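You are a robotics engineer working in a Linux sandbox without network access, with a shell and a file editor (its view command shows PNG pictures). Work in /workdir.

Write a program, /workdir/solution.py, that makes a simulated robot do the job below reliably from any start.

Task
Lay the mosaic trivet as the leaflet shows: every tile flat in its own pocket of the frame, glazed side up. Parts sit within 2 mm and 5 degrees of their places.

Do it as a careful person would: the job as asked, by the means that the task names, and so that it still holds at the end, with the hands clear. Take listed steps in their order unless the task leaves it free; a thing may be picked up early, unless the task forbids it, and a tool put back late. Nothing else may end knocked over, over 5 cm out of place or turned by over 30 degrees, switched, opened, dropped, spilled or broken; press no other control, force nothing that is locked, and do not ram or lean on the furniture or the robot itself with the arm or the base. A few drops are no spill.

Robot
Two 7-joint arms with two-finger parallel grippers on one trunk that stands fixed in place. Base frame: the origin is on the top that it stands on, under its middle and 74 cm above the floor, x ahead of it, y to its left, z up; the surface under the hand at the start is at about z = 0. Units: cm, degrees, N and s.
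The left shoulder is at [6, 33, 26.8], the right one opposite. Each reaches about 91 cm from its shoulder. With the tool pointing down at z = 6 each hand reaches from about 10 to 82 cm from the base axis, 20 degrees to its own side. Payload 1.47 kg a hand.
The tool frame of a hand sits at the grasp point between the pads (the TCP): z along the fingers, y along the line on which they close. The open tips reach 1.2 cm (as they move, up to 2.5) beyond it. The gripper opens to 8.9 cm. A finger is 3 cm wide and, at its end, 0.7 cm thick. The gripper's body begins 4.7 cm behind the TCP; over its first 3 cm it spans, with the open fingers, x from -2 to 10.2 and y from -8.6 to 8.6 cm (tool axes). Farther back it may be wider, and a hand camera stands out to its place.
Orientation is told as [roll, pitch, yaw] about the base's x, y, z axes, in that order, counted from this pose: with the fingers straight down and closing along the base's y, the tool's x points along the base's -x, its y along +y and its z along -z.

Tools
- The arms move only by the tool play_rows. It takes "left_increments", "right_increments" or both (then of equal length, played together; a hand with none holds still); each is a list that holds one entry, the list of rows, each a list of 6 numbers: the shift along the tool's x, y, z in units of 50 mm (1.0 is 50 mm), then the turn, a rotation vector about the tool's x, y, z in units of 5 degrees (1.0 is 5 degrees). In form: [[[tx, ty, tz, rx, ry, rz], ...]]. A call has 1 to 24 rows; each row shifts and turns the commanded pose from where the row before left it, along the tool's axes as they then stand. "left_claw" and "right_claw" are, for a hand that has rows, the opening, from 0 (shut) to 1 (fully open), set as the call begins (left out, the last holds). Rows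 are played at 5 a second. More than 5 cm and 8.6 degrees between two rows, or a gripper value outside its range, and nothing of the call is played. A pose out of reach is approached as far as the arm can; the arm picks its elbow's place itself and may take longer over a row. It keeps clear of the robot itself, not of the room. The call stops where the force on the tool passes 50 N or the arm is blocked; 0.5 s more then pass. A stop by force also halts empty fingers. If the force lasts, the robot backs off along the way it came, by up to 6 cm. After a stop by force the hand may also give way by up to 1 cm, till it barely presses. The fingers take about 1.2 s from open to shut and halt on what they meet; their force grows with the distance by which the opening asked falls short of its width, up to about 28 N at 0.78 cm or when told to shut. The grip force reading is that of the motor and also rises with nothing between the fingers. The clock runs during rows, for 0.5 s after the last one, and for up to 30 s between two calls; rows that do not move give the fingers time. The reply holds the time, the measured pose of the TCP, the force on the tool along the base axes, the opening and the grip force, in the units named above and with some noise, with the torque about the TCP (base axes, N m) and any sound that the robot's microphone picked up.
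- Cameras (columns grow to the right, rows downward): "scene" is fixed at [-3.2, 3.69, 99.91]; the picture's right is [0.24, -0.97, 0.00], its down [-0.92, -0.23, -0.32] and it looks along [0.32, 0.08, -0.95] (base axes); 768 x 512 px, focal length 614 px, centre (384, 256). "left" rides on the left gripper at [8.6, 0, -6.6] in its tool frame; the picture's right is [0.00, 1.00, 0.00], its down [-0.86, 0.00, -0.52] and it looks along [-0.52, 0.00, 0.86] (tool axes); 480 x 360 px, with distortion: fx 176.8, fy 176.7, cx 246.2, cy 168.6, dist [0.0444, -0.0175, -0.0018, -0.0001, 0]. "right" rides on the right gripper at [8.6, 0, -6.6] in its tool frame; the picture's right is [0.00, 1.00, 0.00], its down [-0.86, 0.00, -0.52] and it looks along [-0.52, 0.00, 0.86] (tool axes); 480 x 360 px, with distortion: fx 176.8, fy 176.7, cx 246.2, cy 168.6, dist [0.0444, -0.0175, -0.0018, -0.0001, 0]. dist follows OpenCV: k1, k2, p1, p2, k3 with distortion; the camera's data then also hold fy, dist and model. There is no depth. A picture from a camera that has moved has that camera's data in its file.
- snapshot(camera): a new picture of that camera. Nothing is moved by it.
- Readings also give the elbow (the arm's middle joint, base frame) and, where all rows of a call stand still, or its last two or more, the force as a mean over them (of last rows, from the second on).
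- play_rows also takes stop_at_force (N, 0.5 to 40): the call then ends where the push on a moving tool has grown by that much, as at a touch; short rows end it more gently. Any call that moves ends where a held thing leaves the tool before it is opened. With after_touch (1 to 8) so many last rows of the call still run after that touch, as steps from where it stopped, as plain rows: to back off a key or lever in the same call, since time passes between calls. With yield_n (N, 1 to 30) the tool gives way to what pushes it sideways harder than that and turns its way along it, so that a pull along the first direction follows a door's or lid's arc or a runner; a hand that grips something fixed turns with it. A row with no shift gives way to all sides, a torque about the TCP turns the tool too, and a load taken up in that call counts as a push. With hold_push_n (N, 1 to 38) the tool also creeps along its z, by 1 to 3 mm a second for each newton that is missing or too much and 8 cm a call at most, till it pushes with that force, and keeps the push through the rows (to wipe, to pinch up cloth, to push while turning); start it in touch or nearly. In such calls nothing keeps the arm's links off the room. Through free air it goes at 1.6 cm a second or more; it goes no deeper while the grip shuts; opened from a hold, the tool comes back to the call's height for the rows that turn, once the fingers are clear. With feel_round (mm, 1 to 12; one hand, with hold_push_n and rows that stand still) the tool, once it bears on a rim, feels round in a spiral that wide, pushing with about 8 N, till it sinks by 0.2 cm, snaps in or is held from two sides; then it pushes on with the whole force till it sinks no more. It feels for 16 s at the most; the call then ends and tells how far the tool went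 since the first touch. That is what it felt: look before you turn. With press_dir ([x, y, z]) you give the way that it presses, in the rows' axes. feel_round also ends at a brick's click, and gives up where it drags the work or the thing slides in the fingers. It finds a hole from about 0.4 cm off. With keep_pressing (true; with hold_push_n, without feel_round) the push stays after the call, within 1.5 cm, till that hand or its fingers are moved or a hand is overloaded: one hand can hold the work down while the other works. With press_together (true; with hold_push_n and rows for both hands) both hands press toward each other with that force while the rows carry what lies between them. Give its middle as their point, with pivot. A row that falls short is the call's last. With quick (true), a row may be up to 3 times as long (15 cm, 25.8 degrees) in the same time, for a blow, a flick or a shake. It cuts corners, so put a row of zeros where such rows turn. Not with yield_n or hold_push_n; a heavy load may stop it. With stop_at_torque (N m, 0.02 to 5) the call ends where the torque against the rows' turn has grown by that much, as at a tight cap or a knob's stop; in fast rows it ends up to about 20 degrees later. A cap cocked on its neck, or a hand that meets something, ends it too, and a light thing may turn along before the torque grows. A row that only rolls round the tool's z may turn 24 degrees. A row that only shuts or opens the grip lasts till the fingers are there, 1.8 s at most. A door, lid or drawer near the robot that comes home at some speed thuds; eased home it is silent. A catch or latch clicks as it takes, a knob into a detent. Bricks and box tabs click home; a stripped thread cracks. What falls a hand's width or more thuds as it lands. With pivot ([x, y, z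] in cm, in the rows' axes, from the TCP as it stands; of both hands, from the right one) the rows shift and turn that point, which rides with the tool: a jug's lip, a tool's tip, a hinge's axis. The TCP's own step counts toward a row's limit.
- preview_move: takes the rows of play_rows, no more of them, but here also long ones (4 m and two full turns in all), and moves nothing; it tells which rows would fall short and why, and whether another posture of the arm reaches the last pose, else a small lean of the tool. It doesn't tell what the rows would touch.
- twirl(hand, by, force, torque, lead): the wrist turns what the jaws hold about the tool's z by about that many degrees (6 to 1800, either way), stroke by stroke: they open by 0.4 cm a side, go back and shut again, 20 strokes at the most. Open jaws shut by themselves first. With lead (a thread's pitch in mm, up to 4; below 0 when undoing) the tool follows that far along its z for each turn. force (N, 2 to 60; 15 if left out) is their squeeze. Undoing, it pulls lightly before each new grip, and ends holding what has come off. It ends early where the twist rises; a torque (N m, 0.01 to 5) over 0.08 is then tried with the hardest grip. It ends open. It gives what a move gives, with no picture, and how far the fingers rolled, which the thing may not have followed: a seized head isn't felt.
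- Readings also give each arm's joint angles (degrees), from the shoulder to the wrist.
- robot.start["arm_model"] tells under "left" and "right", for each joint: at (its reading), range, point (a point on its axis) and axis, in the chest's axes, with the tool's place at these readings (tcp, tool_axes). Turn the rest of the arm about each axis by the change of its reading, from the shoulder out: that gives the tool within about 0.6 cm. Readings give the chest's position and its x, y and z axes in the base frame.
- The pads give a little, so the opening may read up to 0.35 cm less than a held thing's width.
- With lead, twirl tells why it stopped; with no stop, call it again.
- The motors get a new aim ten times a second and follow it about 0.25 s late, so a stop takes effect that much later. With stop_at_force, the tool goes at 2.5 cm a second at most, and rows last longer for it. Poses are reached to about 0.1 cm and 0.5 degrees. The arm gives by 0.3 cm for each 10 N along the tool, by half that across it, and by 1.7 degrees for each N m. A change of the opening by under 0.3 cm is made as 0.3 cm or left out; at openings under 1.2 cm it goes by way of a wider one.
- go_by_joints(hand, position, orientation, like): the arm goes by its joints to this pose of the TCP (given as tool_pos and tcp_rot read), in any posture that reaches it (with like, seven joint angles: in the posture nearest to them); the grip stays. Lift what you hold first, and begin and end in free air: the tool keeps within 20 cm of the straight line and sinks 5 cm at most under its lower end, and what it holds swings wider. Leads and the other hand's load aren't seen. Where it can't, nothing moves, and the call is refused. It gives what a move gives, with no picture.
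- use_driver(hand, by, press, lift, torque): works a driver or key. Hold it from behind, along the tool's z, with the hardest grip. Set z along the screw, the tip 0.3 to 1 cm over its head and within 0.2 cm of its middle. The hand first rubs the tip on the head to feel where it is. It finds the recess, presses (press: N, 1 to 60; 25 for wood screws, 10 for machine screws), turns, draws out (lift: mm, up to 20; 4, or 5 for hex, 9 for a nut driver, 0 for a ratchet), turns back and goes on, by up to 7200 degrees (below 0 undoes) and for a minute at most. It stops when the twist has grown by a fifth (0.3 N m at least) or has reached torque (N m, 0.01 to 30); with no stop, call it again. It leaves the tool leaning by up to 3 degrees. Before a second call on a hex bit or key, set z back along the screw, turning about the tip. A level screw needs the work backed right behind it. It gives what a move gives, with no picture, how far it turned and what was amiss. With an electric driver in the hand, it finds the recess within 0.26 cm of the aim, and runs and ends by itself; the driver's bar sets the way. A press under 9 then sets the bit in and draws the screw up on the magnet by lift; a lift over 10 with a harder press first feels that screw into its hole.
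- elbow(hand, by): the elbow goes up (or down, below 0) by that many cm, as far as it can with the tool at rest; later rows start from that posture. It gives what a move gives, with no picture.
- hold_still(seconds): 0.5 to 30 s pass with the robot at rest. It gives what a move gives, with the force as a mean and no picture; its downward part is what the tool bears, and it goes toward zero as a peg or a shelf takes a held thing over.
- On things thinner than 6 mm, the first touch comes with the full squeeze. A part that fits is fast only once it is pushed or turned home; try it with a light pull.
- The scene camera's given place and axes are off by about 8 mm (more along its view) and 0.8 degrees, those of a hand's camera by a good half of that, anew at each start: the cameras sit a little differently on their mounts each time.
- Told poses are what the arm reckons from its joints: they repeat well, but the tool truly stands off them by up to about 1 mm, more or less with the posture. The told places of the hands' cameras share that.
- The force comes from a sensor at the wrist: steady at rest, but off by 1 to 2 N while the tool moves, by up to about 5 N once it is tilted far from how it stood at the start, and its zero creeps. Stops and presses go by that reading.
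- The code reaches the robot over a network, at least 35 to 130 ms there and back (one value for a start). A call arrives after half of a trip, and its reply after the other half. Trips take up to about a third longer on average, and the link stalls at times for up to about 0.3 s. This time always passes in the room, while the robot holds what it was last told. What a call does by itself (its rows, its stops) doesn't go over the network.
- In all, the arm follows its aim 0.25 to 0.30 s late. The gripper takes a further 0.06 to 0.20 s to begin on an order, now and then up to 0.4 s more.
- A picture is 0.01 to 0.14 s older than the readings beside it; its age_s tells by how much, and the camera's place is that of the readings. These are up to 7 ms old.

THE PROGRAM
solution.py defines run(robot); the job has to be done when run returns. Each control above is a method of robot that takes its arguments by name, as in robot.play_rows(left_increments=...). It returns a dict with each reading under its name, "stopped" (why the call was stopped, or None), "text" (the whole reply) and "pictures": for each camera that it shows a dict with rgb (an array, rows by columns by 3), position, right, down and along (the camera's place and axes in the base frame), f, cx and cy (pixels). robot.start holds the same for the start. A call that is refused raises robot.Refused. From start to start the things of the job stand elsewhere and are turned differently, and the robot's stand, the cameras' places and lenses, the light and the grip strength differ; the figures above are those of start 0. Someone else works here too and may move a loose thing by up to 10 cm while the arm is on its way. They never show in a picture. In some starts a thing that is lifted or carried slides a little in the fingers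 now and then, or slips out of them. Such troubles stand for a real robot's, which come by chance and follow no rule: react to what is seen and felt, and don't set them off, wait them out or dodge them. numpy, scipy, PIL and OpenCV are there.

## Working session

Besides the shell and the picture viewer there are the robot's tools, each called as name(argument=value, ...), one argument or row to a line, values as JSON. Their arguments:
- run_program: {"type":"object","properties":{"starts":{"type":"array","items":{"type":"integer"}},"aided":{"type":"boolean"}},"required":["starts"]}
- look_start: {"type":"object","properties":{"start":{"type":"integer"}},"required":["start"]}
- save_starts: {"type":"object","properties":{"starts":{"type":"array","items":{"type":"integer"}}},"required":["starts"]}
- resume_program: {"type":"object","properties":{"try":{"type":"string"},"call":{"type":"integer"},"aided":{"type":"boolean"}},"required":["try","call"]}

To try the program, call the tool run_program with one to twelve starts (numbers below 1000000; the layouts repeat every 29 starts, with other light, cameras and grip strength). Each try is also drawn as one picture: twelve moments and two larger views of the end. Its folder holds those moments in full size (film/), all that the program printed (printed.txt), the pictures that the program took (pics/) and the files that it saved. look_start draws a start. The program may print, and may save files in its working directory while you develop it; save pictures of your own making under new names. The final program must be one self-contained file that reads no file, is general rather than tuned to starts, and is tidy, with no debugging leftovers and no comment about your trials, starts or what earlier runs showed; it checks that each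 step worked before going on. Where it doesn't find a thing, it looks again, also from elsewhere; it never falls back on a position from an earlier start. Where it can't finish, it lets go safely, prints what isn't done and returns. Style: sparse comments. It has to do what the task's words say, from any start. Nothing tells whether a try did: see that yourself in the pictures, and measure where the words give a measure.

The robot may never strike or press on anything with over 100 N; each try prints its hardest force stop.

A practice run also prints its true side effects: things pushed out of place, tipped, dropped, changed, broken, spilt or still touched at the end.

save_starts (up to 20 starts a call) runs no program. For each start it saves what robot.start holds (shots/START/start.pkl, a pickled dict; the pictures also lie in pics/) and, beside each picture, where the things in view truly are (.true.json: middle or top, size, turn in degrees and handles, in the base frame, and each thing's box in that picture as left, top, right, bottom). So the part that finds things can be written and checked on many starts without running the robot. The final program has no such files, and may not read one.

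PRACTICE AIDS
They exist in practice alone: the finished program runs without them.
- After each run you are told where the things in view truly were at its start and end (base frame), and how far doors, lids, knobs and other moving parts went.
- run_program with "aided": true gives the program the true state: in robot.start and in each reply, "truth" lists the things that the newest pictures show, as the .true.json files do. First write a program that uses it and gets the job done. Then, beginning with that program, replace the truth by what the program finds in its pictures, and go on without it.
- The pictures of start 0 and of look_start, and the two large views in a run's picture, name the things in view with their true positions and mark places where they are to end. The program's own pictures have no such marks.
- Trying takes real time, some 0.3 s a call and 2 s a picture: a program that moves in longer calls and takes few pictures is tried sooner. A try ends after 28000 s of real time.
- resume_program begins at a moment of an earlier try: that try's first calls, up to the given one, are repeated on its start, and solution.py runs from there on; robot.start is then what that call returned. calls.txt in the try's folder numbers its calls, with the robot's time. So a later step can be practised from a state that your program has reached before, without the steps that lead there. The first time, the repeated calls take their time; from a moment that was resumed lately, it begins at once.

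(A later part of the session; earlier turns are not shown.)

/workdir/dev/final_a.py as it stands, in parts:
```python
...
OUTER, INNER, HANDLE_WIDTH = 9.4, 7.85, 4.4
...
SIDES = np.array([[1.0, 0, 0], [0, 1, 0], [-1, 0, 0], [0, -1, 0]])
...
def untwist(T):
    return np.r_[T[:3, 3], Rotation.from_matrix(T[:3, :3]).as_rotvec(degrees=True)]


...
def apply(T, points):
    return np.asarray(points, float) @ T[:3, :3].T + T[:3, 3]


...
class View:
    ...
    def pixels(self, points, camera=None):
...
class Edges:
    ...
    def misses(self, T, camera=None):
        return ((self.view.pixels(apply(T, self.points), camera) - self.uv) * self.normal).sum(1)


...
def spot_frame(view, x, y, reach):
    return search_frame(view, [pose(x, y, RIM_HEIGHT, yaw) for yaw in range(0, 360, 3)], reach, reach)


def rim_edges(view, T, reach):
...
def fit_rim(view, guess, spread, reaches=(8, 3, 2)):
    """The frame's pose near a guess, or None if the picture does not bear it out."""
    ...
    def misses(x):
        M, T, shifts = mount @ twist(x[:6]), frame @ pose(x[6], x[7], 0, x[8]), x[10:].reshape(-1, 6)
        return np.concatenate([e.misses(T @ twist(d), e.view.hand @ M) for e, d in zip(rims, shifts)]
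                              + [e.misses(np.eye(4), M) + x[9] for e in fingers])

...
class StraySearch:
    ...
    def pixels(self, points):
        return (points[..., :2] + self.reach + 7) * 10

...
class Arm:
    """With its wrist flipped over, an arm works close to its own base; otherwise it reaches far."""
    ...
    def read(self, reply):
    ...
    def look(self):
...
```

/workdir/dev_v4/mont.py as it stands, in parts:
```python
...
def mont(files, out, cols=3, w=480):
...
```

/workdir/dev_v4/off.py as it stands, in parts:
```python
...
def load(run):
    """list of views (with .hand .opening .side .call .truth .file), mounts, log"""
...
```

```bash
cd /workdir && sed -n 330,670p dev/p4.py
```

```text
            raise Setback('the fingers did not close on the tile')
        self.arm.held_width = self.arm.opening

    def lay(self, plan, held):
        """Lower the tile till it sits or the fingers rest on its neighbours, and let it sink the rest."""
        arm, pocket = plan.arm, plan.pocket
        turn = pose(yaw=plan.lay_turn - plan.take_turn) @ np.linalg.inv(held)
        arm.move(self.frame_stand(self.frame @ pocket.pose @ turn), step=2.5, rest=2)
        view = arm.look()
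        view.hide(corners_of(pocket.cells, arm.hand @ held, 0.3))
        self.refit_frame(view)
        home = pose(z=arm.rise) @ self.frame @ pocket.pose @ turn
        home = home @ FAULT(self)
        arm.move(level(home, TRAVEL), home @ pose(z=1.8), step=2.5)
        for again in (True, True, True, False):
            arm.touch(home @ pose(z=-0.2))
            x, y, z = between(home, arm.hand)[:3, 3]
            print('  peck', np.r_[x, y, z], arm.push)
            if z < RIB_HEIGHT - 0.1 or max(abs(x), abs(y)) < 0.05 or not again:
                break
            arm.move(home @ pose(z=z + 0.3))
        if arm.tips() - arm.rise > LAID_HEIGHT + 0.17:
            raise Setback('the tile does not go into its pocket')
        self.stray.pose = self.frame @ pocket.pose
        self.release(LAID_HEIGHT + 0.9)
        self.bed(pocket)

    def release(self, height):
        arm = self.arm
        arm.held_width = 0.0
        arm.grip(arm.opening + 0.5)
        arm.move(pose(z=0.4) @ arm.aim, over(arm.aim, height), step=0.5)

    def bed(self, pocket):
        """Feel whether the tile lies flat in its pocket; if it has caught on a rib, pinch it to the middle."""
        arm, seat = self.arm, pose(z=self.arm.rise) @ self.frame @ pocket.pose
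        top = seat[2, 3]
        for turn in (0, 90, None):
            arm.grip(FEELER)
            proud = self.feel(pose(*seat[:3, 3], yaw_of(arm.aim)), top) - top
            print('  seated', round(proud, 2))
            arm.lift(TRAVEL)
            if proud < 0.12:
                pocket.filled, self.stray, self.doubted = True, None, []
                self.setbacks = self.searches = 0
                return
            if turn is None or proud > POCKET_DEPTH + 0.1:
                raise Setback('the tile does not lie flat in its pocket')
            print('PINCH', turn, round(proud, 2))
            width = extent(pocket.cells, turn)[1]
            stands = [over(H, top + 0.8, width) for H in facing(seat, 0, 0, wrap(yaw_of(seat) + turn, 180), 180)]
            arm.touch(over(self.visit(stands, [arm], width + 1.3), top + 0.08, width))
            arm.grip(width - 0.1)
            self.release(top + 0.9)

    # ---- setting things right

    def put_down(self, lean=0):
        """Leave the held tile on the emptiest spot of a tray, if possible where both arms reach."""
        arm = self.arm
        height = min(arm.tips(), TRAVEL + 3)

        def merit(H):
            room = min([apart(H, t.pose) - np.hypot(*half_of(t.cells)) for t in self.tiles] + [5])
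            shared = 2 * all(28 < a.polar(H)[0] for a in self.arms) + all(a.polar(H)[0] < 64 for a in self.arms)
            inward = unit(between(H, self.frame)[:3, 3])[0] * abs(H[1, 0])
            return room + shared + 3 * inward * bool(lean) - apart(H, arm.hand) / 100 - abs(yaw_of(H)) / 500

        spots = [H for tray, half in self.trays for x, y, _ in grid(span(half - 5, 1), span(half - 5, 1))
                 for H in facing(tray @ pose(x, y), 0, step=90)]
        spot = next((H for H in sorted(spots, key=merit, reverse=True)
                     if self.allows(arm, arm.flipped, over(H, THICK, lean=lean))), arm.aim)
        with suppress(FellShort):
            self.travel(over(spot, height))
            arm.move(over(spot, height, lean=lean))
            print('  lean', lean, untwist(spot), arm.joints)
        for _ in range(8):
            if arm.touch(pose(z=-1.4) @ arm.aim):
                break
        print('  down', apply(arm.hand, (0, 0, -tip_reach(arm.opening))), arm.push)
        self.stray.pose = arm.hand @ pose(z=-tip_reach(arm.opening))
        self.release(TRAVEL)

    def let_go(self):
        arm = self.arm
        if not arm.held_width and arm.aim[2, 3] < TRAVEL - 1:
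            arm.grip(min(arm.opening + 0.5, FULL_OPEN))
        with suppress(FellShort, Stopped):
            arm.lift(TRAVEL if arm.held_width else TRAVEL + 2)
        if arm.held_width:
            self.put_down()

    def draw_frame_clear(self):
        """If the frame has been left too near an arm's base, draw it away by its handle, no farther than needed."""
        def room(x):
            return min(arm.polar(pose(x) @ self.frame @ p.pose)[0] for arm, p in product(self.arms, self.pockets))

        if room(0) < 17.3:
            self.view_frame()
            self.drag_frame(pose(next(x for x in np.arange(0.5, 30, 0.1) if room(x) > 17.8)))

    def drag_frame(self, shift):
        hold = over(self.frame @ pose(OUTER + 1.9), 0.4, HANDLE_WIDTH)
        self.reach([hold], shift=shift[:3, 3])
        self.travel(pose(z=RIM_HEIGHT) @ hold, HANDLE_WIDTH + 1.2)
        if self.arm.touch(hold, 3):
            raise Setback("the fingers do not get down beside the frame's handle")
        self.arm.grip(HANDLE_WIDTH - 0.6)
        print('DRAG', shift[0, 3], self.arm.opening)
        self.arm.move(shift @ hold, step=0.4, stop_at_force=12)
        self.release(TRAVEL)
        self.frame = shift @ self.frame
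        self.view_frame()

    def note_place(self, T):
        """Remember where a tile was left, along with the last such places off the trays."""
        self.lost_at = [T] + [P for P in self.lost_at if apart(P, T) > 6 and not self.on_tray(P)][:2]

    def locate_stray(self):
        """Look from all sides at where the stray tile was last; returns whether it was found."""
        tile, views = self.stray, []
        rings = [facing(tile.pose, 12, ahead, 10 + 25 * self.setbacks, 90) for ahead in (3, 8, -2)]
        self.reach(sum(rings, []))
        arm = self.arm
        for stands in sorted(zip(*rings), key=lambda stands: arm.wrist_turn(stands[0], arm.flipped)):
            if any(self.allows(arm, arm.flipped, stand) for stand in stands):
                self.visit(stands, [arm], FULL_OPEN)
                views.append(arm.look())
        LOG.append(('stray', None, (tile.cells, tile.pose, self.frame, self.trays, [(t.cells, t.pose) for t in self.tiles], [(p.cells, p.pose, p.shade, p.filled) for p in self.pockets], len(views))))
        T, score = StraySearch(views, tile, 12 if self.searches else 7, self.relief, self.doubted).best()
        if tilt_of(T) < 50:
            T = fit_tile(views, tile.cells, T, [1, 1, 1, 10, 10, 10], (3, 2, 1.5))[0]
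        print('STRAY', tile.cells, len(views), untwist(T)[:3], round(tilt_of(T)), round(score, 2))
        middle = apply(T, [(0, 0, -THICK / 2)])
        if score < max(0.35, 0.5 - 0.03 * self.setbacks) or middle[0, 2] < self.relief(middle)[0]:
            return False
        tile.pose = T
        return True

    def fetch_stray(self):
        """Take a step toward getting the stray tile flat and glazed side up; returns whether none is left."""
        tile = self.stray
        found = self.locate_stray()
        if not self.searches:
            self.note_place(tile.pose)
        if not found or tilt_of(tile.pose) < 8 and tile.pose[2, 3] < TRAY_FLOOR + THICK + 0.2:
            return True
        low = tilt_of(tile.pose) < 25 and tile.pose[2, 3] < LAID_HEIGHT + 0.45
        for pocket in self.open_pockets() if low and self.setbacks % 2 else []:
            seat = self.frame @ pocket.pose
            if pocket.takes(tile) and apart(seat, tile.pose) < 0.5 and abs(tile.skew_to(seat)) < 8:
                self.visit([over(H, LAID_HEIGHT + 1.1) for H in facing(seat, 0, 0, wrap(yaw_of(seat), 90), 90)],
                           opening=FEELER)
                self.bed(pocket)
                return True
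        self.free(tile)
        return False

    def free(self, tile):
        """Get a tile that cannot be laid from where it is to a better place."""
        self.stray, self.tiles = tile, [t for t in self.tiles if t is not tile]
        T, flat = tile.upper_face()[0], abs(wrap(tilt_of(tile.pose), 180)) < 8
        if self.hemmed_in(tile) and self.widen_gap(T) and not flat:
            return
        if flat and self.hemmed_in(tile) and self.setbacks % 4 < 3:
            self.slide(tile, level(T, T[2, 3]))
        else:
            self.relocate(tile)

    def hemmed_in(self, tile):
        T = tile.upper_face()[0]
        if self.on_tray(T):
            return not any(self.has_room(tile, T, turn) for turn in (0, 90))
        return self.grasps(tile)[0][2] < 0.55

    def widen_gap(self, T):
        """Shift the frame away from a tile that has fallen beside it; returns whether there was room to."""
        x, y, _ = between(self.frame, T)[:3, 3]
        if abs(x) > OUTER + 2.5 or not OUTER < abs(y) < OUTER + 3 or self.on_tray(T):
            return False
        away, steps = -np.sign(y), np.arange(0.2, 4, 0.2)
        ground = self.relief(apply(self.frame, grid(span(OUTER, 0.5), away * (OUTER + steps))))
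        room = 0.2 * np.cumprod(ground.reshape(-1, len(steps)).max(0) == 0).sum()
        if room > 0.7:
            self.drag_frame(pose(*away * room * self.frame[:3, 1]))
        return room > 0.7

    def make_way(self, cells):
        """Move one of the tiles that are due, none of which can be laid as it lies, and plan again."""
        shades = [p.shade for p in self.open_pockets() if p.cells == cells]
        due = [t for t in self.tiles if t.cells == cells and t.shade in shades]
        self.free(due[self.setbacks % len(due)])
        self.take_stock()
        plan = self.plan(cells)
        if plan is None:
            raise Setback('the fingers get no hold of the tiles that are due')
        return plan

    def slide(self, tile, T):
        """Slide a tile under the fingertips, by the shortest open way, to where they can get round it."""
        outline = apply(T, border_of(tile.cells, 7, 1)[0])
        lengths, ways = np.arange(1, 24, 0.5), []
        for heading in range(0, 360, 2):
            shifts = np.outer(lengths, pose(yaw=heading)[:3, 0])
            ground = self.relief((outline + shifts[:, None]).reshape(-1, 3)).reshape(len(lengths), -1)
            rubs = np.cumsum((ground > T[2, 3] - THICK + 0.3).mean(1) ** 2)
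            ends = T[:3, 3] + shifts
            to_leaflet = -apply(np.linalg.inv(self.leaflet), ends)[:, 0]
            to_base = np.min([np.linalg.norm(ends[:, :2] - arm.base, axis=1) for arm in self.arms], 0)
            ways += zip(lengths + 200 * rubs + 3 * np.maximum(0, 9 - to_leaflet) + 1000 * (to_base < 19.5), shifts)
        for _, shift in sorted(ways, key=lambda way: way[0]):
            if any(all(self.has_room(tile, pose(*(shift - back * unit(shift))) @ T, turn) for back in (0, 0.8))
                   for turn in (0, 90)):
                break
        tips = grid(span(1.8, 0.3), span(1.5, 0.3))
        stands = sorted(facing(T, T[2, 3], 0, wrap(yaw_of(T), 15), 15), key=lambda H: sum(
            (self.relief(apply(H, tips) + share * shift) > T[2, 3] - 0.15).sum() for share in (0, 0.5, 1)))
        print('SLIDE', T[:3, 3], shift)
        H = self.reach([over(H, T[2, 3] + 0.6) for H in stands[:8]], shift=shift)[0]
        arm = self.arm
        self.travel(H, 0.6)
        if self.feel(H, T[2, 3]) - arm.rise > T[2, 3] + 0.25:
            raise Setback('the fingertips do not get down to the tile')
        arm.play([arm.aim] * 3 + arm.way(arm.aim, pose(*shift) @ arm.aim, 0.4), hold_push_n=5)
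        arm.aim, tile.pose = arm.hand, pose(*shift) @ T
        self.note_place(tile.pose)
        with suppress(Stopped):
            arm.lift(TRAVEL)

    def grasps(self, tile):
        """Ways to grip a tile however it lies, those with most hold first: (fingertips' pose, width, hold)."""
        (face, half), upended, grasps = tile.upper_face(), tilt_of(tile.pose) > 55, []
        for turn in range(0, 360, 90):
            length, width = 2 * np.roll(half[:2], turn // 90)
            for shift in span(length / 2 + 0.4, 0.2):
                T = face @ pose(yaw=turn) @ pose(shift)
                H = pose(*apply(T, (0, 0, -half[2] / 2)), yaw_of(T @ pose(yaw=90)) - 90)
                pads = np.clip([-1, 1], -length / 2 - shift, length / 2 - shift)
                edge = apply(T, grid(pads, (-width / 2, width / 2)))[:, 2].reshape(2, 2).max(0).min()
                floors = [self.relief(finger_prints(H @ pose(x), width)).max() for x in (0, -0.3, 0.3)]
                hold = np.clip(edge - floors, 0, 0.7).mean()
                cost = (0.3 * abs(shift) / length + 0.5 * abs(T[2, 1]) + 0.3 * self.tries(H, 0.3) - hold
                        + upended * (0.3 * between(H, tile.pose)[0, 2] - 0.03 * width) + abs(yaw_of(H)) / 2000)
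                grasps.append((cost, level(H, max(floors[0] - 0.2, edge - 1.2, H[2, 3] - 0.6)), width, hold))
        return [grasp[1:] for grasp in sorted(grasps, key=lambda grasp: grasp[0])]

    def holds(self, tile):
        """The grasps that an arm can reach: (fingertips' pose, hand's pose, width, whether to roll the tile)."""
        tilt, grasps = tilt_of(tile.pose), self.grasps(tile)
        for tips, width, hold in grasps[:12 * (tilt > 55)]:
            H = over(tips, tips[2, 3], width, TAKE_LEAN * (tilt > 160 and hold > 0.65))
            rolled = tilt_of(tipped(pitch=LEAVE_LEAN) @ between(H, tile.pose))
            if rolled < min(105, tilt - 30) and any(self.allows(arm, False, H) for arm in self.ready_arms()):
                yield tips, H, width, True
        for tips, width, _ in grasps:
            H = over(tips, tips[2, 3], width)
            if any(self.allows(*way, H) for way in product(self.ready_arms(), (True, False))):
                yield tips, H, width, False
        raise OutOfReach('no arm reaches the tile')

    def relocate(self, tile):
        """Take a tile to a tray; if it is upended, the hand leans so as to roll it by a quarter turn."""
        tips, H, width, rolls = next(self.holds(tile))
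        print('RELOCATE', tips[:3, 3], round(yaw_of(H)), round(tilt_of(H)), width, rolls)
        self.tried.append(tips)
        self.doubted.append(tips[:2, 3])
        self.reach([H], postures=(False,) if rolls else (True, False))
        self.travel(pose(z=corners_of(tile.cells, tile.pose)[:, 2].max() + 0.9 - tips[2, 3]) @ H, width + 0.9)
        if self.arm.touch(H, 2):
            self.arm.move(pose(z=0.15) @ self.arm.aim)
        self.close_on(width, 0.5)
        self.doubted = []
        self.arm.lift(TRAVEL + 2 * tile.upper_face()[1][2])
        held = between(H, tile.pose)[:3, :3]
        self.put_down(LEAVE_LEAN * rolls)
        tile.pose[:3, :3] = tile.pose[:3, :3] @ held

    # ---- the whole

    def inspect(self):
        """Check by eye which laid tiles are still in their pockets; returns whether their shades are right."""
        view, lights = self.view_frame(), []
        for pocket in self.pockets:
            colour = np.percentile(view.colours(face_of(pocket.cells, self.frame @ pocket.pose)), 70, axis=0) + 12
            pocket.filled = pocket.filled and colour.max() < 1.35 * colour.min()
            if pocket.filled:
                lights.append((colour.mean(), SHADES.index(pocket.shade)))
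        return (np.diff([shade for _, shade in sorted(lights)]) >= 0).all()

    def work(self):
        """Go on with the job from whatever state it is in."""
        self.let_go()
        self.find_frame()
        for arm in self.arms:
            if not arm.calibrated and (self.setbacks < 4 or not self.pockets):
                self.calibrate(arm)
            if self.leaflet is None:
                self.study_leaflet()
            self.draw_frame_clear()
        if any(pocket.filled for pocket in self.pockets):
            self.inspect()
        if self.stray and self.setbacks % 5 and not any(self.fetch_stray() for _ in range(6)):
            raise Setback('a stray tile does not come to lie flat')
        self.take_stock()
        while self.open_pockets():
            cells = min(p.cells for p in self.open_pockets())
            plan = self.plan(cells) or self.make_way(cells)
            print('PLAN', plan.arm.side, plan.flipped, plan.tile.cells, plan.tile.shade, plan.tile.pose[:2, 3], plan.pocket.pose[:2, 3], plan.take_turn, plan.lay_turn, plan.ahead)
            self.lay(plan, self.take(plan))
        if not self.inspect() or self.open_pockets():
            raise Setback('the mosaic does not look like the leaflet')

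    def persist(self):
        """Work, and start afresh after each setback; returns what came of it."""
        while True:
            try:
                self.work()
                return 'The mosaic is laid.'
            except (Setback, self.robot.Refused) as trouble:
                print(f'Setback: {trouble}')
                if isinstance(trouble, Slip):
                    self.stray.pose = self.arm.hand
                self.setbacks += 1
                if self.setbacks >= PATIENCE:
                    left = ', '.join(f'{SIZES[p.cells]} {p.shade}' for p in self.open_pockets()) or 'none'
                    return f'Not done: {trouble}. Tiles still to lay: {left if self.pockets else "all"}.'

    def stand_clear(self):
        for step in [self.let_go] + [arm.park for arm in self.arms]:
            with suppress(Setback, self.robot.Refused):
                step()


def run(robot):
    job = Job(robot)
    try:
        print(job.persist())
    finally:
        job.stand_clear()
```

```bash
cd /workdir && cat dev/p3.py; cat dev/x7.py dev/x2.py dev/rec.py; cat runs/031_start119/printed.txt | head -60; cat runs/031_start111/printed.txt | head -40
```

```text
# ---------------------------------------------------------------- arms
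# A hand's pose lies at the TCP, with z up the fingers and x away from its camera.

BEAR = 0.1


class Arm:
    """With its wrist flipped over, an arm works close to its own base; otherwise it reaches far."""

    def __init__(self, robot, side):
        self.robot, self.side = robot, side
        model = robot.start['arm_model'][side]
        self.base = np.array(model['point'][0][:2])
        self.sense = round(model['axis'][0][2])
        self.calibrated = self.parked = self.stuck = False
        self.rise = self.held_width = 0.0
        self.flipped = None
        self.read(robot.start)
        self.aim = self.hand
        picture = robot.start['pictures'][side]
        camera = pose(*picture['position'])
        camera[:3, :3] = np.array([picture[axis] for axis in ('right', 'down', 'along')]).T
        self.mount = between(self.hand, camera)

    def read(self, reply):
        self.hand = pose(*reply[self.side + '_tool_pos'])
        self.hand[:3, :3] = Rotation.from_euler('xyz', reply[self.side + '_tcp_rot'], degrees=True).as_matrix()
        self.opening = reply[self.side + '_opening']
        self.push = reply[self.side + '_wrist_force'][2]
        self.elbow = np.array(reply[self.side + '_elbow'])
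        self.joints = reply[self.side + '_joint angles']
        self.touched = 'a touch in row' in reply['text']
        return reply

    def polar(self, T):
        d = T[:2, 3] - self.base
        return np.hypot(*d), np.degrees(np.arctan2(d[1], d[0]))

    def wrist_turn(self, T, flipped):
        return wrap(yaw_of(T) - self.polar(T)[1] - (0 if flipped else 180))

    @staticmethod
    def range_at(z, flipped):
        near, far = (16.3, 54) if flipped else (22.5, 71.5)
        return np.interp(z, (12, 17), (near, 25.5)), far - 0.45 * max(0, z - 7)

    def reaches(self, T, flipped):
        near, far = self.range_at(T[2, 3], flipped)
        return near < self.polar(T)[0] < far and abs(self.wrist_turn(T, flipped)) < 150

    def cramped(self):
        """Whether the posture has drifted so far that a joint may soon be at its end."""
        low, high = (-30, 135) if self.flipped else (-105, 105)
        return self.stuck or abs(self.joints[0]) > 150 or not low < self.joints[2] < high

    def way(self, start, goal, step):
        """Poses from start to goal that go round the arm's base and keep the wrist within its range."""
        ends = np.array([[*T[:3, 3], self.wrist_turn(T, self.flipped),
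                          min(8, self.polar(T)[0] - self.range_at(T[2, 3], self.flipped)[0]),
                          *untwist(between(level(T, T[2, 3]), T))] for T in (start, goal)])

        def at(t):
            x, y, z, turn, spare, *lean = [1 - t, t] @ ends
            radius, bearing = self.polar(pose(x, y))
            radius = max(radius, self.range_at(z, self.flipped)[0] + spare)
            return pose(*self.base, z, bearing) @ pose(radius, 0, 0, turn + 180 * (not self.flipped)) @ twist(lean)

        pace = np.array([untwist(between(at(t), at(t + 0.01))) * 100 for t in np.linspace(0, 0.99, 12)])
        count = int((np.linalg.norm(pace.reshape(-1, 2, 3), axis=2) / [step, 7.5]).max()) + 1
        return [at((k + 1) / count) for k in range(count)]

    def play(self, path, opening=None, **options):
        """Play poses as rows."""
        self.parked = False
        if opening is not None:
            options[self.side + '_claw'] = float(opening / FULL_OPEN)
        for first in range(0, len(path), 24):
            part = [self.aim] + path[first:first + 24]
            rows = [(untwist(DOWN @ between(a, b) @ DOWN) / 5).round(6).tolist() for a, b in zip(part, part[1:])]
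            reply = self.read(self.robot.play_rows(**{self.side + '_increments': [rows]}, **options))
            self.aim = self.hand if reply['stopped'] else part[-1]
            if self.held_width and (self.opening < self.held_width - 0.8 or 'left the tool' in reply['text']):
                self.held_width = 0.0
                raise Slip('the tile slipped out of the fingers')
            if reply['stopped']:
                raise Stopped(reply['stopped'])

    def move(self, *goals, opening=None, step=4.0, rest=1, **options):
        """Go through free air. The commanded pose is never told, so the readings keep it in step."""
        path = [self.aim]
        for goal in goals:
            path += self.way(path[-1], goal, step)
        self.play(path[1:] + path[-1:] * rest, opening, **options)
        miss = untwist(between(self.aim, self.hand))
        worst = max(np.linalg.norm(miss[:3]), np.linalg.norm(miss[3:]) / 4)
        self.aim = self.aim @ twist(miss * (1 if worst > 0.3 else 0.6))
        if worst > 0.8:
            self.stuck = True
            raise FellShort(f'the {self.side} arm fell short')

    def grip(self, opening):
        self.play([self.aim] * 5, opening)

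    def lift(self, z, **options):
        self.move(level(self.aim, max(z, self.aim[2, 3])), step=1.5, **options)

    def touch(self, goal, force=1.5):
        """Creep toward a pose and bear lightly on whatever is met; returns whether something was."""
        start, push = self.aim, self.push
        way = between(start, goal)[:3, 3]
        length = np.linalg.norm(way)
        steps = np.r_[np.linspace(0, length - BEAR, int(min(22, length / 0.06 + 2)))[1:], length, length]
        with suppress(Stopped):
            self.play([start @ pose(*unit(way) * s) for s in steps], stop_at_force=force, after_touch=2)
            if not self.touched and self.push < push + force:
                return False
        self.aim = start @ pose(*unit(way) * (between(start, self.hand)[:3, 3] @ unit(way) + BEAR))
        return True

    def tips(self):
        return self.hand[2, 3] - tip_reach(self.opening)

    def look(self):
        view = View(self.robot.snapshot(camera=self.side)['pictures'][self.side], self.hand, self.mount, self.opening)
        gap, tip = self.opening / 2, -tip_reach(self.opening)
        margin = 0.15 if self.calibrated else 0.7
        outline = [(gap - margin, tip - margin), (gap + 0.9 + margin, tip - margin), (gap - margin, 6),
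                   (gap + 2.6 + margin, tip + 4.5), (gap + 4 + margin, 6)]
        for side in (-1, 1):
            view.hide(apply(self.hand, [(x, side * y, z) for x in (-1.6, 1.6) for y, z in outline]))
        view.hide(apply(self.hand, grid((-2.5, 2), span(9, 1), (3.8, 6))))
        return view

    def park(self, flipped=None):
        """Wait off to the side, where there is room to change the posture."""
        heading = -50 * self.sense
        out = pose(*self.base, 30, heading) @ pose(42)
        if not self.parked:
            bearing = self.polar(self.aim)[1]
            slant = {None: yaw_of(self.aim) - bearing, True: 0, False: heading}[self.flipped]
            arc = [pose(*self.base, 30, b) @ pose(42, 0, 0, slant) for b in np.linspace(bearing, heading, 4)]
            with suppress(FellShort):
                self.move(level(self.aim, max(self.aim[2, 3], 12)), *arc)
        if flipped is not None:
            like = [-50, 10, 0, 100, 170, -70, 0] if flipped else [-50, -15, 0, 125, 0, 70, -130]
            self.read(self.robot.go_by_joints(hand=self.side, position=out[:3, 3].tolist(), like=like,
                                              orientation=[0, 0, heading if flipped else 2 * heading]))
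            self.aim, self.flipped, self.stuck = self.hand, flipped, False
        self.parked = True

    def raise_elbow(self):
        sideways = between(pose(*self.base, 0, self.polar(self.hand)[1]), pose(*self.elbow))[1, 3]
        if abs(sideways) > 14:
            self.read(self.robot.elbow(hand=self.side, by=10))
            self.aim = self.hand



def FAULT(job):
    return np.eye(4)

class Done(Exception): pass
def take_stock(self):
    raise Done
Job.take_stock = take_stock
_r = run
def run(robot):
    with suppress(Done):
        _r(robot)

_rng = np.random.default_rng(1)
def FAULT(job):
    return np.eye(4)


_run = run


def run(robot):
    import pickle, traceback
    log = []

    class Proxy:
        Refused = robot.Refused
        start = robot.start

        def __getattr__(self, name):
            def call(**kw):
                try:
                    r = getattr(robot, name)(**kw)
                except robot.Refused as e:
                    log.append((name, kw, str(e)))
                    raise
                log.append((name, kw, {**r, 'pictures': {c: {k: v for k, v in p.items() if k != 'rgb'} for c, p in r['pictures'].items()}}))
                return r
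            return call
    import builtins
    out = open('trace.txt', 'w')

    def say(*a):
        n = '[%d]' % sum(isinstance(l[1], dict) for l in log)
        builtins.print(n, *a, file=out, flush=True)
        if str(a[0])[:4] in ('The ', 'Not '):
            builtins.print(n, str(' '.join(map(str, a)))[:110])
    globals()['print'] = say
    globals()['LOG'] = log
    np.set_printoptions(suppress=True, linewidth=200, precision=3, legacy='1.25')
    try:
        _run(Proxy())
    finally:
        pickle.dump((robot.start, log), open('log.pkl', 'wb'))
```

```bash
cd /workdir && cat runs/031_start119/trace.txt | cut -c1-260 | head -60; cat runs/031_start111/trace.txt | cut -c1-260| head -40; cat dev/mont.py
```

```text
[2] posture left True [60.9, -20.8, -22.4, 122.1, -7.7, 77.5, -138.6]
[6] found frame [34.396 19.627  2.568 -0.037 -0.217 -0.074] 0.79
[19] calib 6 [True, True, True, True, True, True]
[19] fit [ 0.414 -0.074  0.414 -0.055  0.044 -0.47   0.194  0.379  0.491  0.   ] [0.108 0.078 0.018 0.118 0.099 0.285] 0.9320214669051878 []
[19] fit [ 0.441 -0.074  0.415 -0.054 -0.016 -0.388  0.196  0.383  0.388 -0.489] [0.117 0.077 0.018 0.12  0.099 0.286] 0.9419847328244275 [16, 16, 16, 16, 16, 16]
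[25]   frame [34.561 20.047  2.156 -0.005 -0.031  0.219]
[25] mount [ -8.476   0.317   6.252 109.216 110.088  30.339] [34.562 20.045  2.1    0.     0.     0.255] rise 0.06061538461538474
[28] posture right False [36.9, -42.4, -64.3, 114.7, -37.4, 87.5, -130.9]
[40] calib 5 [True, True, True, True, True]
[40] fit [-0.765 -0.639  0.346 -0.026  0.168 -0.109 -0.428 -0.61   0.174  0.   ] [0.059 0.133 0.932 0.242 0.109 0.079] 0.906801007556675 []
[40] Setback: the views of the frame disagree
[45] found frame [34.424 20.185  2.135  0.062 -0.358  0.219] 0.86
[57] calib 5 [True, True, True, True, True]
[57] fit [-0.767 -0.615  0.34   0.038  0.145 -0.012 -0.45  -0.617  0.1    0.   ] [0.027 0.109 0.958 0.253 0.128 0.073] 0.8987341772151899 []
[57] Setback: the views of the frame disagree
[62] found frame [34.413 20.157  2.138  0.02  -0.285  0.289] 0.85
[74] calib 5 [True, True, True, True, True]
[74] fit [-0.734 -0.653  0.335  0.009  0.089  0.015 -0.484 -0.598  0.048  0.   ] [0.036 0.127 0.962 0.224 0.089 0.091] 0.9051282051282051 []
[74] Setback: the views of the frame disagree
[79] found frame [34.406 20.165  2.122  0.069 -0.328  0.319] 0.85
[91] calib 5 [True, True, True, True, True]
[91] fit [-0.725 -0.635  0.343 -0.026  0.082 -0.039 -0.459 -0.591  0.097  0.   ] [0.03  0.134 0.961 0.234 0.105 0.119] 0.906801007556675 []
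[91] Setback: the views of the frame disagree
[96] found frame [34.445 20.141  2.148  0.088 -0.255  0.262] 0.83
[2] posture left True [48.8, -15.9, -10.9, 123.2, -3.2, 72.5, -140.8]
[6] found frame [34.288 14.506  1.495 -0.027 -0.334 -0.071] 0.63
[19] calib 6 [True, True, True, True, True, True]
[19] fit [ 0.392  0.482 -0.422 -0.002  0.202 -0.311  0.24   0.456  0.42   0.   ] [0.104 0.052 0.035 0.05  0.11  0.229] 0.9355932203389831 []
[19] fit [ 0.404  0.481 -0.421 -0.004  0.179 -0.284  0.241  0.458  0.385 -0.31 ] [0.107 0.053 0.035 0.05  0.11  0.228] 0.9416909620991254 [16, 16, 16, 16, 16, 16]
[25]   frame [34.509 14.999  2.146 -0.007  0.048  0.134]
[25] mount [ -8.567   0.363   7.212 109.394 110.123  30.807] [34.481 14.996  2.1    0.     0.     0.215] rise 0.02184615384615407
[25] posture left False [1.8, 14.1, 32.9, 117.1, 170.3, -51.2, 48.2]
[30] posture right False [38.9, -44.8, -64.3, 114.4, -39.6, 89.3, -136.4]
[42] calib 5 [True, True, True, True, True]
[42] fit [ 1.082  0.303 -0.665 -0.211 -0.083 -0.266  0.299  0.891  0.195  0.   ] [0.484 0.999 0.017 0.083 0.055 0.171] 0.9201680672268907 []
[42] Setback: the views of the frame disagree
[47] found frame [34.386 15.051  2.178  0.004 -0.368  0.167] 0.69
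[59] calib 5 [True, True, True, True, True]
[59] fit [-0.47  -0.497 -1.144 -0.117  0.033 -0.297 -1.022 -0.32   0.374  0.   ] [0.054 0.042 0.011 0.039 0.098 0.25 ] 0.918580375782881 []
[59] fit [-0.446 -0.5   -1.144 -0.119 -0.034 -0.186 -1.023 -0.317  0.244 -0.679] [0.062 0.039 0.012 0.039 0.099 0.25 ] 0.9301075268817204 [16, 16, 15, 16, 16]
[65]   frame [34.509 15.014  2.096 -0.002  0.07   0.113]
[65] mount [ -9.568  -0.35    7.333 109.362 109.977  30.678] [34.483 15.018  2.1    0.     0.     0.215] rise 0.0018461538461536087
import sys, cv2, numpy as np
def mont(files, out, cols=3, w=480):
    ims=[]
    for f in files:
        im=cv2.imread(f) if isinstance(f,str) else f
        im=cv2.resize(im,(w,int(w*.75)),interpolation=cv2.INTER_AREA if im.shape[1]>w else cv2.INTER_CUBIC)
        if isinstance(f,str): cv2.putText(im,'/'.join(f.split('/')[-3:]).replace('/pics',''),(3,12),0,.4,(0,255,255),1)
        ims.append(im)
    while len(ims)%cols: ims.append(np.zeros_like(ims[0]))
    cv2.imwrite(out,np.vstack([np.hstack(ims[i:i+cols]) for i in range(0,len(ims),cols)]))
if __name__=='__main__':
    mont(sys.argv[4:],sys.argv[1],int(sys.argv[2]),int(sys.argv[3]))
```

```bash
cd /workdir && cat > dev/c1.py <<'EOF'
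from off import *
def raw_views(run):
    start, log = pickle.load(open(f'/workdir/runs/{run}/log.pkl','rb'))
    files=sorted([f for f in glob.glob(f'/workdir/runs/{run}/pics/*.png') if '/000_' not in f], key=lambda f:int(os.path.basename(f).split('_')[0]))
    views=[]; last=start; k=0; n=0
    mounts={e[1]:e[2] for e in log if e[0]=='mount'}
    for name,kw,r in log:
        if not isinstance(kw,dict): continue
        n+=1
        if not isinstance(r,dict): continue
        if 'left_tool_pos' in r: last=r
        if name=='snapshot':
            side=kw['camera']; f=files[k]; k+=1
            if side=='scene': continue
            if n>110: break
            class Rb:
                def snapshot(s,camera): return {'pictures':{side:{**r['pictures'][side],'rgb':cv2.imread(f)[...,::-1]}}}
            Rb.start=start
            a=Arm(Rb(),side); a.read(last)
            v=a.look(); v.side=side; v.call=n; v.file=f; v.mount0=a.mount
            views.append(v)
    return views,mounts
if __name__=='__main__':
    ims=[]
    for run,lo,hi in (('031_start119',29,40),('031_start111',31,42)):
        views,mounts=raw_views(run)
        frame=mounts['left'][1]
        vs=[v for v in views if lo<=v.call<=hi]
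        guess=spot_frame(vs[0],*frame[:2,3],14)[1]
        print(untwist(guess), untwist(frame))
        for v in vs:
            T=fit_rim(v,guess,[1,1,1,1,1,3],(22,10,4,2))
            e=rim_edges(v,T,2); m=abs(e.misses(T))<0.7
            print(v.call, untwist(T), len(e.points), (e.points[m]@SIDES.T>OUTER-.1).sum(0))
            im=v.rgb[...,::-1].astype(np.uint8).copy()
            for p in e.uv: cv2.circle(im,tuple(int(x*16) for x in p),20,(0,0,255),-1,cv2.LINE_AA,4)
            pts=np.concatenate([s*OUTER+np.outer(np.linspace(-9.4,9.4,15),np.cross([0,0,1],s)) for s in SIDES])
            for p in v.pixels(apply(guess,pts)): cv2.circle(im,tuple(int(x*16) for x in p),16,(0,255,255),-1,cv2.LINE_AA,4)
            ims.append(im)
        ims.append(np.zeros_like(im))
    mont(ims,'/workdir/v/a.png',3,520)
EOF
cd dev && python c1.py
```

```text
[33.361 19.647  2.1    0.     0.     0.   ] [34.561 20.047  2.1    0.     0.     0.219]
32 [33.341 20.246  3.131 -0.169  0.053  0.016] 116 [ 2 40 40 34]
34 [33.349 20.286  3.184 -0.198  0.217 -0.015] 88 [ 3 15 39 31]
36 [33.47  20.313  3.071 -0.278  0.133  0.073] 64 [18 23  0 23]
38 [33.726 18.937  2.525  5.013  1.136 -1.148] 74 [ 3  8 40 17]
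40 [33.56  19.077  1.708 -0.53   0.492  0.156] 55 [13  6 25  6]
[35.309 15.799  2.1    0.     0.     0.   ] [34.509 14.999  2.1    0.     0.     0.134]
34 [35.521 15.331  1.327  0.223  0.173  0.037] 110 [ 1 40 40 29]
36 [35.473 15.452  1.312 -0.366 -0.669  1.173] 90 [ 3 15 17 32]
38 [35.606 15.314  1.375  0.148  0.265  0.018] 85 [17 37  6 25]
40 [35.524 14.503  1.316  0.26   0.078 -0.02 ] 110 [14 40 40 16]
42 [34.822 16.934  1.371  0.147  0.187 -0.079] 81 [16 37 25  0]
```

View /workdir/v/a.png

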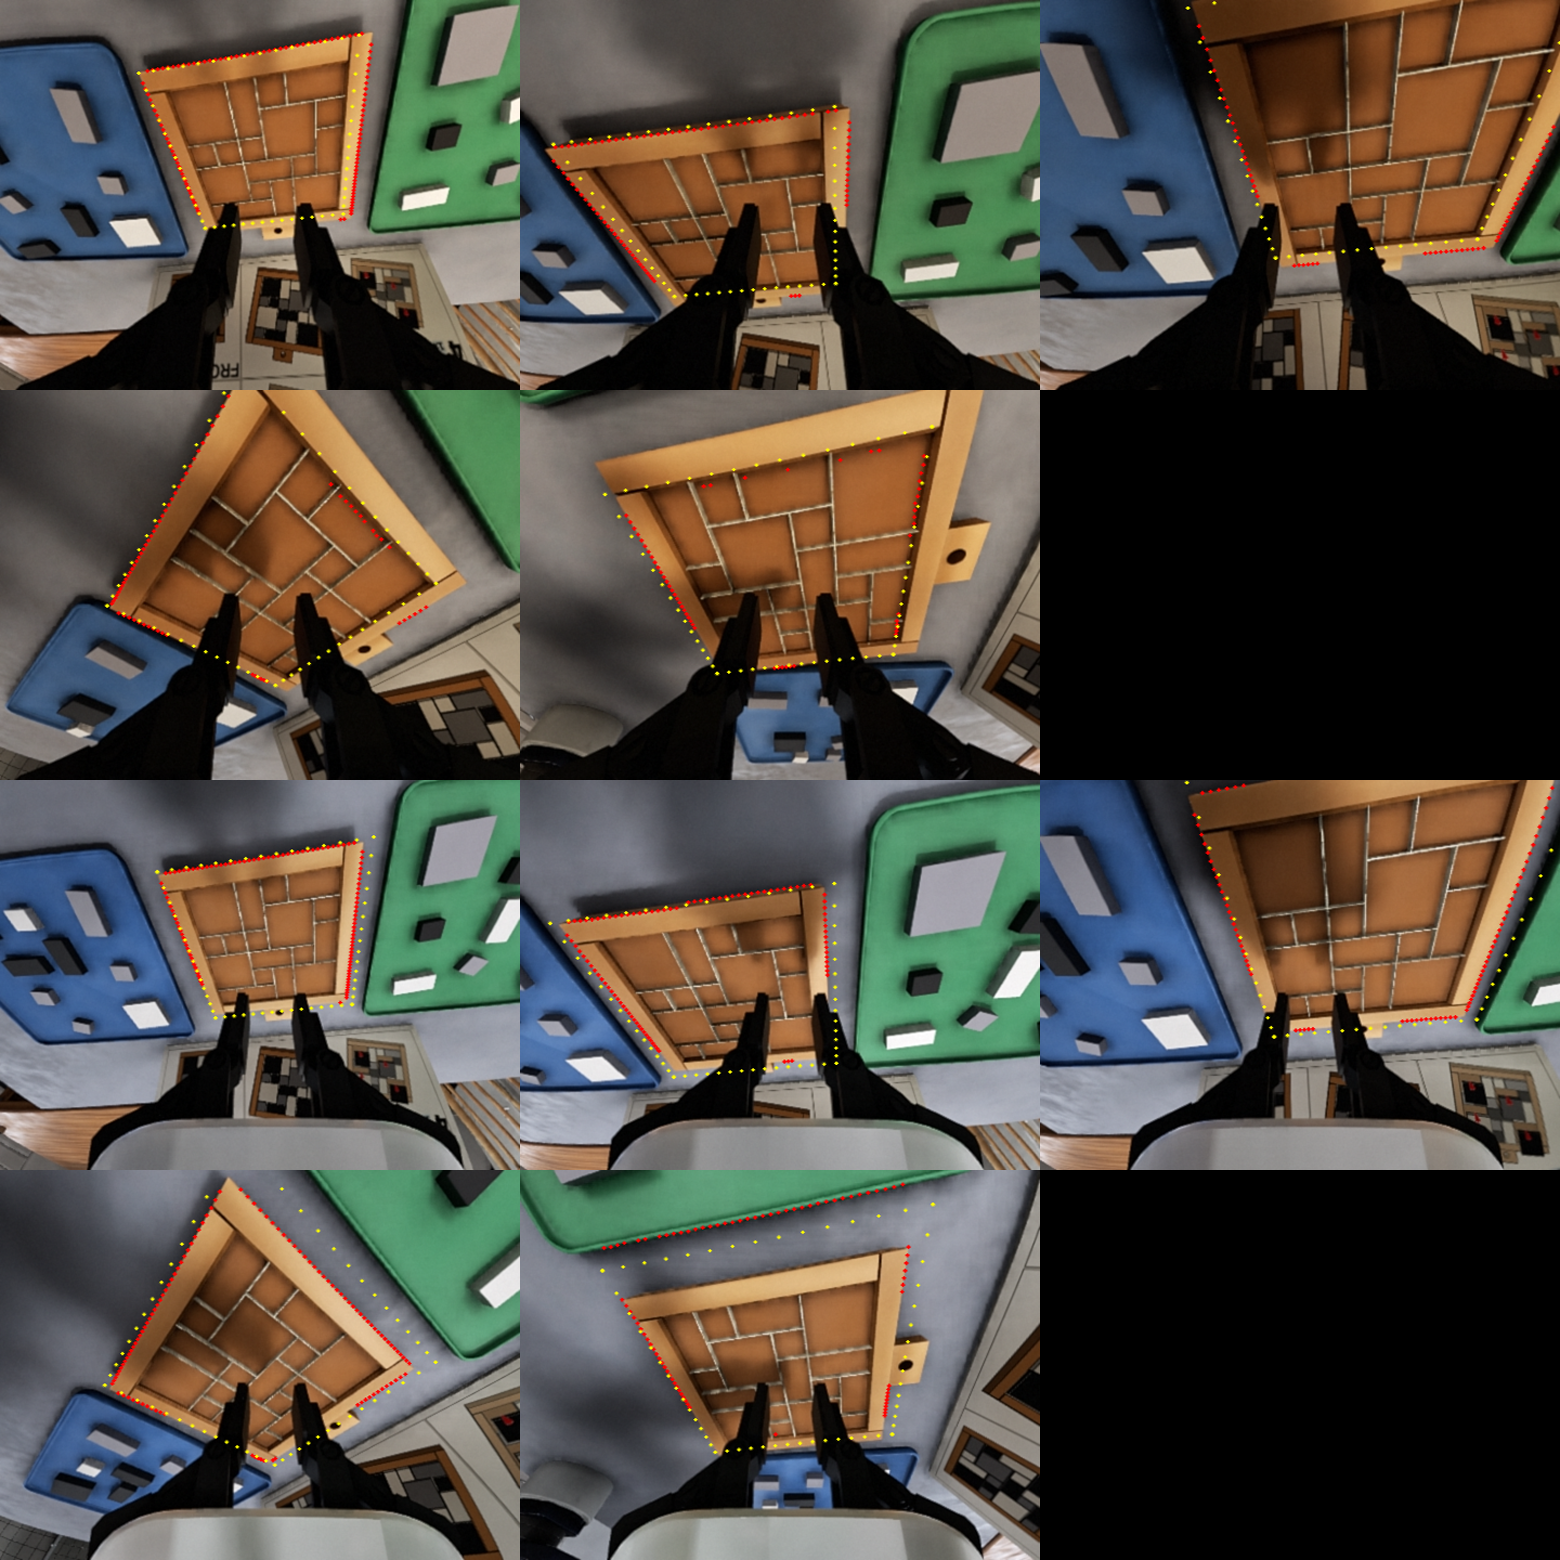

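```bash
cd /workdir && md5sum solution.py && ls runs/*/log.pkl | wc -l && ls -d runs/02[0-9]* runs/031* | tr '\n' ' ' && cat dev/ed.py && cat runs/030_start119/printed.txt
```

```text
15e70cd7ac0d9947379fe98ea53a4569  solution.py
99
runs/020_start18 runs/020_start3 runs/020_start36 runs/020_start37 runs/020_start38 runs/020_start39 runs/020_start4 runs/020_start41 runs/021_start42 runs/021_start43 runs/021_start44 runs/021_start45 runs/021_start46 runs/021_start47 runs/022_start100 runs/022_start101 runs/022_start102 runs/022_start103 runs/022_start104 runs/022_start105 runs/022_start106 runs/022_start107 runs/022_start108 runs/022_start109 runs/023_start12 runs/023_start2 runs/023_start21 runs/023_start3 runs/024_start12 runs/024_start18 runs/024_start2 runs/024_start28 runs/025_start43 runs/025_start45 runs/025_start46 runs/025_start47 runs/025_start48 runs/025_start49 runs/026_start17 runs/026_start20 runs/026_start43 runs/026_start46 runs/026_start48 runs/026_start49 runs/027_start17 runs/027_start43 runs/028_start17 runs/028_start43 runs/028_start44 runs/028_start45 runs/028_start48 runs/029_start43 runs/029_start44 runs/029_start45 runs/029_start46 runs/029_start49 runs/031_start111 runs/031_start119 class F:
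    def __init__(s,n): s.p=f'/workdir/dev/{n}.py'; s.t=open(s.p).read()
    def __enter__(s): return s
    def __exit__(s,e,*a):
        if e is None: open(s.p,'w').write(s.t)
    def rep(s,a,b,n=1):
        assert s.t.count(a)>=1 and (n==0 or s.t.count(a)==n),(s.t.count(a),a)
        s.t=s.t.replace(a,b)
    def cut(s,a,b,new):
        i=s.t.index(a); j=s.t.index(b,i+1) if b else len(s.t)
        s.t=s.t[:i]+new+s.t[j:]
Setback: the views of the frame disagree
Setback: the views of the frame disagree
Setback: the views of the frame disagree
Setback: the frame has moved
Setback: the frame has moved
Setback: the frame has moved
Setback: a stray tile does not come to lie flat
Setback: the fingers get no hold of the tiles that are due
Setback: the frame has moved
Setback: the fingers get no hold of the tiles that are due
Setback: the fingers get no hold of the tiles that are due
Setback: the fingers get no hold of the tiles that are due
Setback: the fingers get no hold of the tiles that are due
Setback: the fingers get no hold of the tiles that are due
Setback: the fingers get no hold of the tiles that are due
Setback: the fingers get no hold of the tiles that are due
Setback: the fingers get no hold of the tiles that are due
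Setback: the fingers get no hold of the tiles that are due
Setback: the fingers get no hold of the tiles that are due
Setback: the fingers get no hold of the tiles that are due
Setback: the fingers get no hold of the tiles that are due
Setback: the fingers get no hold of the tiles that are due
Setback: the fingers get no hold of the tiles that are due
Not done: the fingers get no hold of the tiles that are due. Tiles still to lay: large black, oblong white, oblong grey, large grey, small grey, oblong white, large white, oblong black, oblong white, large black, oblong black.
```

```bash
cd /workdir && ls runs/030_start119 && wc -l runs/030_start119/calls.txt && head -5 runs/030_start119/calls.txt | cut -c1-200 && ls runs/030_start119/pics | grep png | wc -l && ls runs/030_start119/pics | grep png | sort -n | sed 's/_left.png/L/;s/_right.png/R/' | tr '\n' ' '
```

```text
calls.txt
film
film.png
pics
printed.txt
solution.py
1027 runs/030_start119/calls.txt
1 1.0 s play_rows
2 5.4 s play_rows
3 10.5 s play_rows
4 15.2 s go_by_joints
5 19.9 s play_rows
200
000L 000R 000_scene.png 009L 011L 014L 016L 019L 022L 025L 033L 036L 043R 045R 048R 050R 053R 060L 066R 068R 070R 073R 075R 082L 087R 089R 091R 094R 096R 102L 107R 110R 112R 114R 116R 123R 126R 129L 132L 143L 154L 165L 175L 187L 197L 208L 220R 232R 245R 249L 253L 255L 258L 260L 265R 267R 277R 288R 293L 297L 299L 301L 304L 307R 309R 320R 330R 335L 341R 343R 345R 347R 365R 367R 369R 371R 388R 391R 393R 395R 412R 414R 416R 418R 435R 437R 440R 442R 459R 461R 463R 465R 482R 486L 491R 493R 495R 498R 501L 505R 516R 535R 540L 543L 547L 551L 554R 556R 566R 577R 582L 586L 588L 590L 592L 595R 599R 611R 623L 633L 662R 667L 670L 674L 676L 679R 694R 699L 703L 707L 710L 713R 728R 731L 734L 739L 742L 745R 760R 763L 766L 770L 773L 777R 794R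 797L 800L 804L 806L 809R 825R 830L 833L 837L 839L 842R 858R 863L 866L 870L 873L 876R 895R 898L 901L 903L 906L 909R 927R 930L 933L 938L 941L 944R 962R 965L 968L 972L 974L 977R 993R 998L 1001L 1005L 1008L 1011R 1029R 1034L 1037L 1041L 1044L 1047R 1064R 1067L 1070L 1074L 1077L 1081R 1096R 1099L 
```

```bash
cd /workdir && P=runs/030_start119/pics; python dev/mont.py v/a.png 4 400 $P/341_right.png $P/365_right.png $P/388_right.png $P/412_right.png $P/679_right.png $P/694_right.png $P/713_right.png $P/728_right.png $P/745_right.png $P/760_right.png $P/1081_right.png $P/1096_right.png
```

```text
(no output)
```

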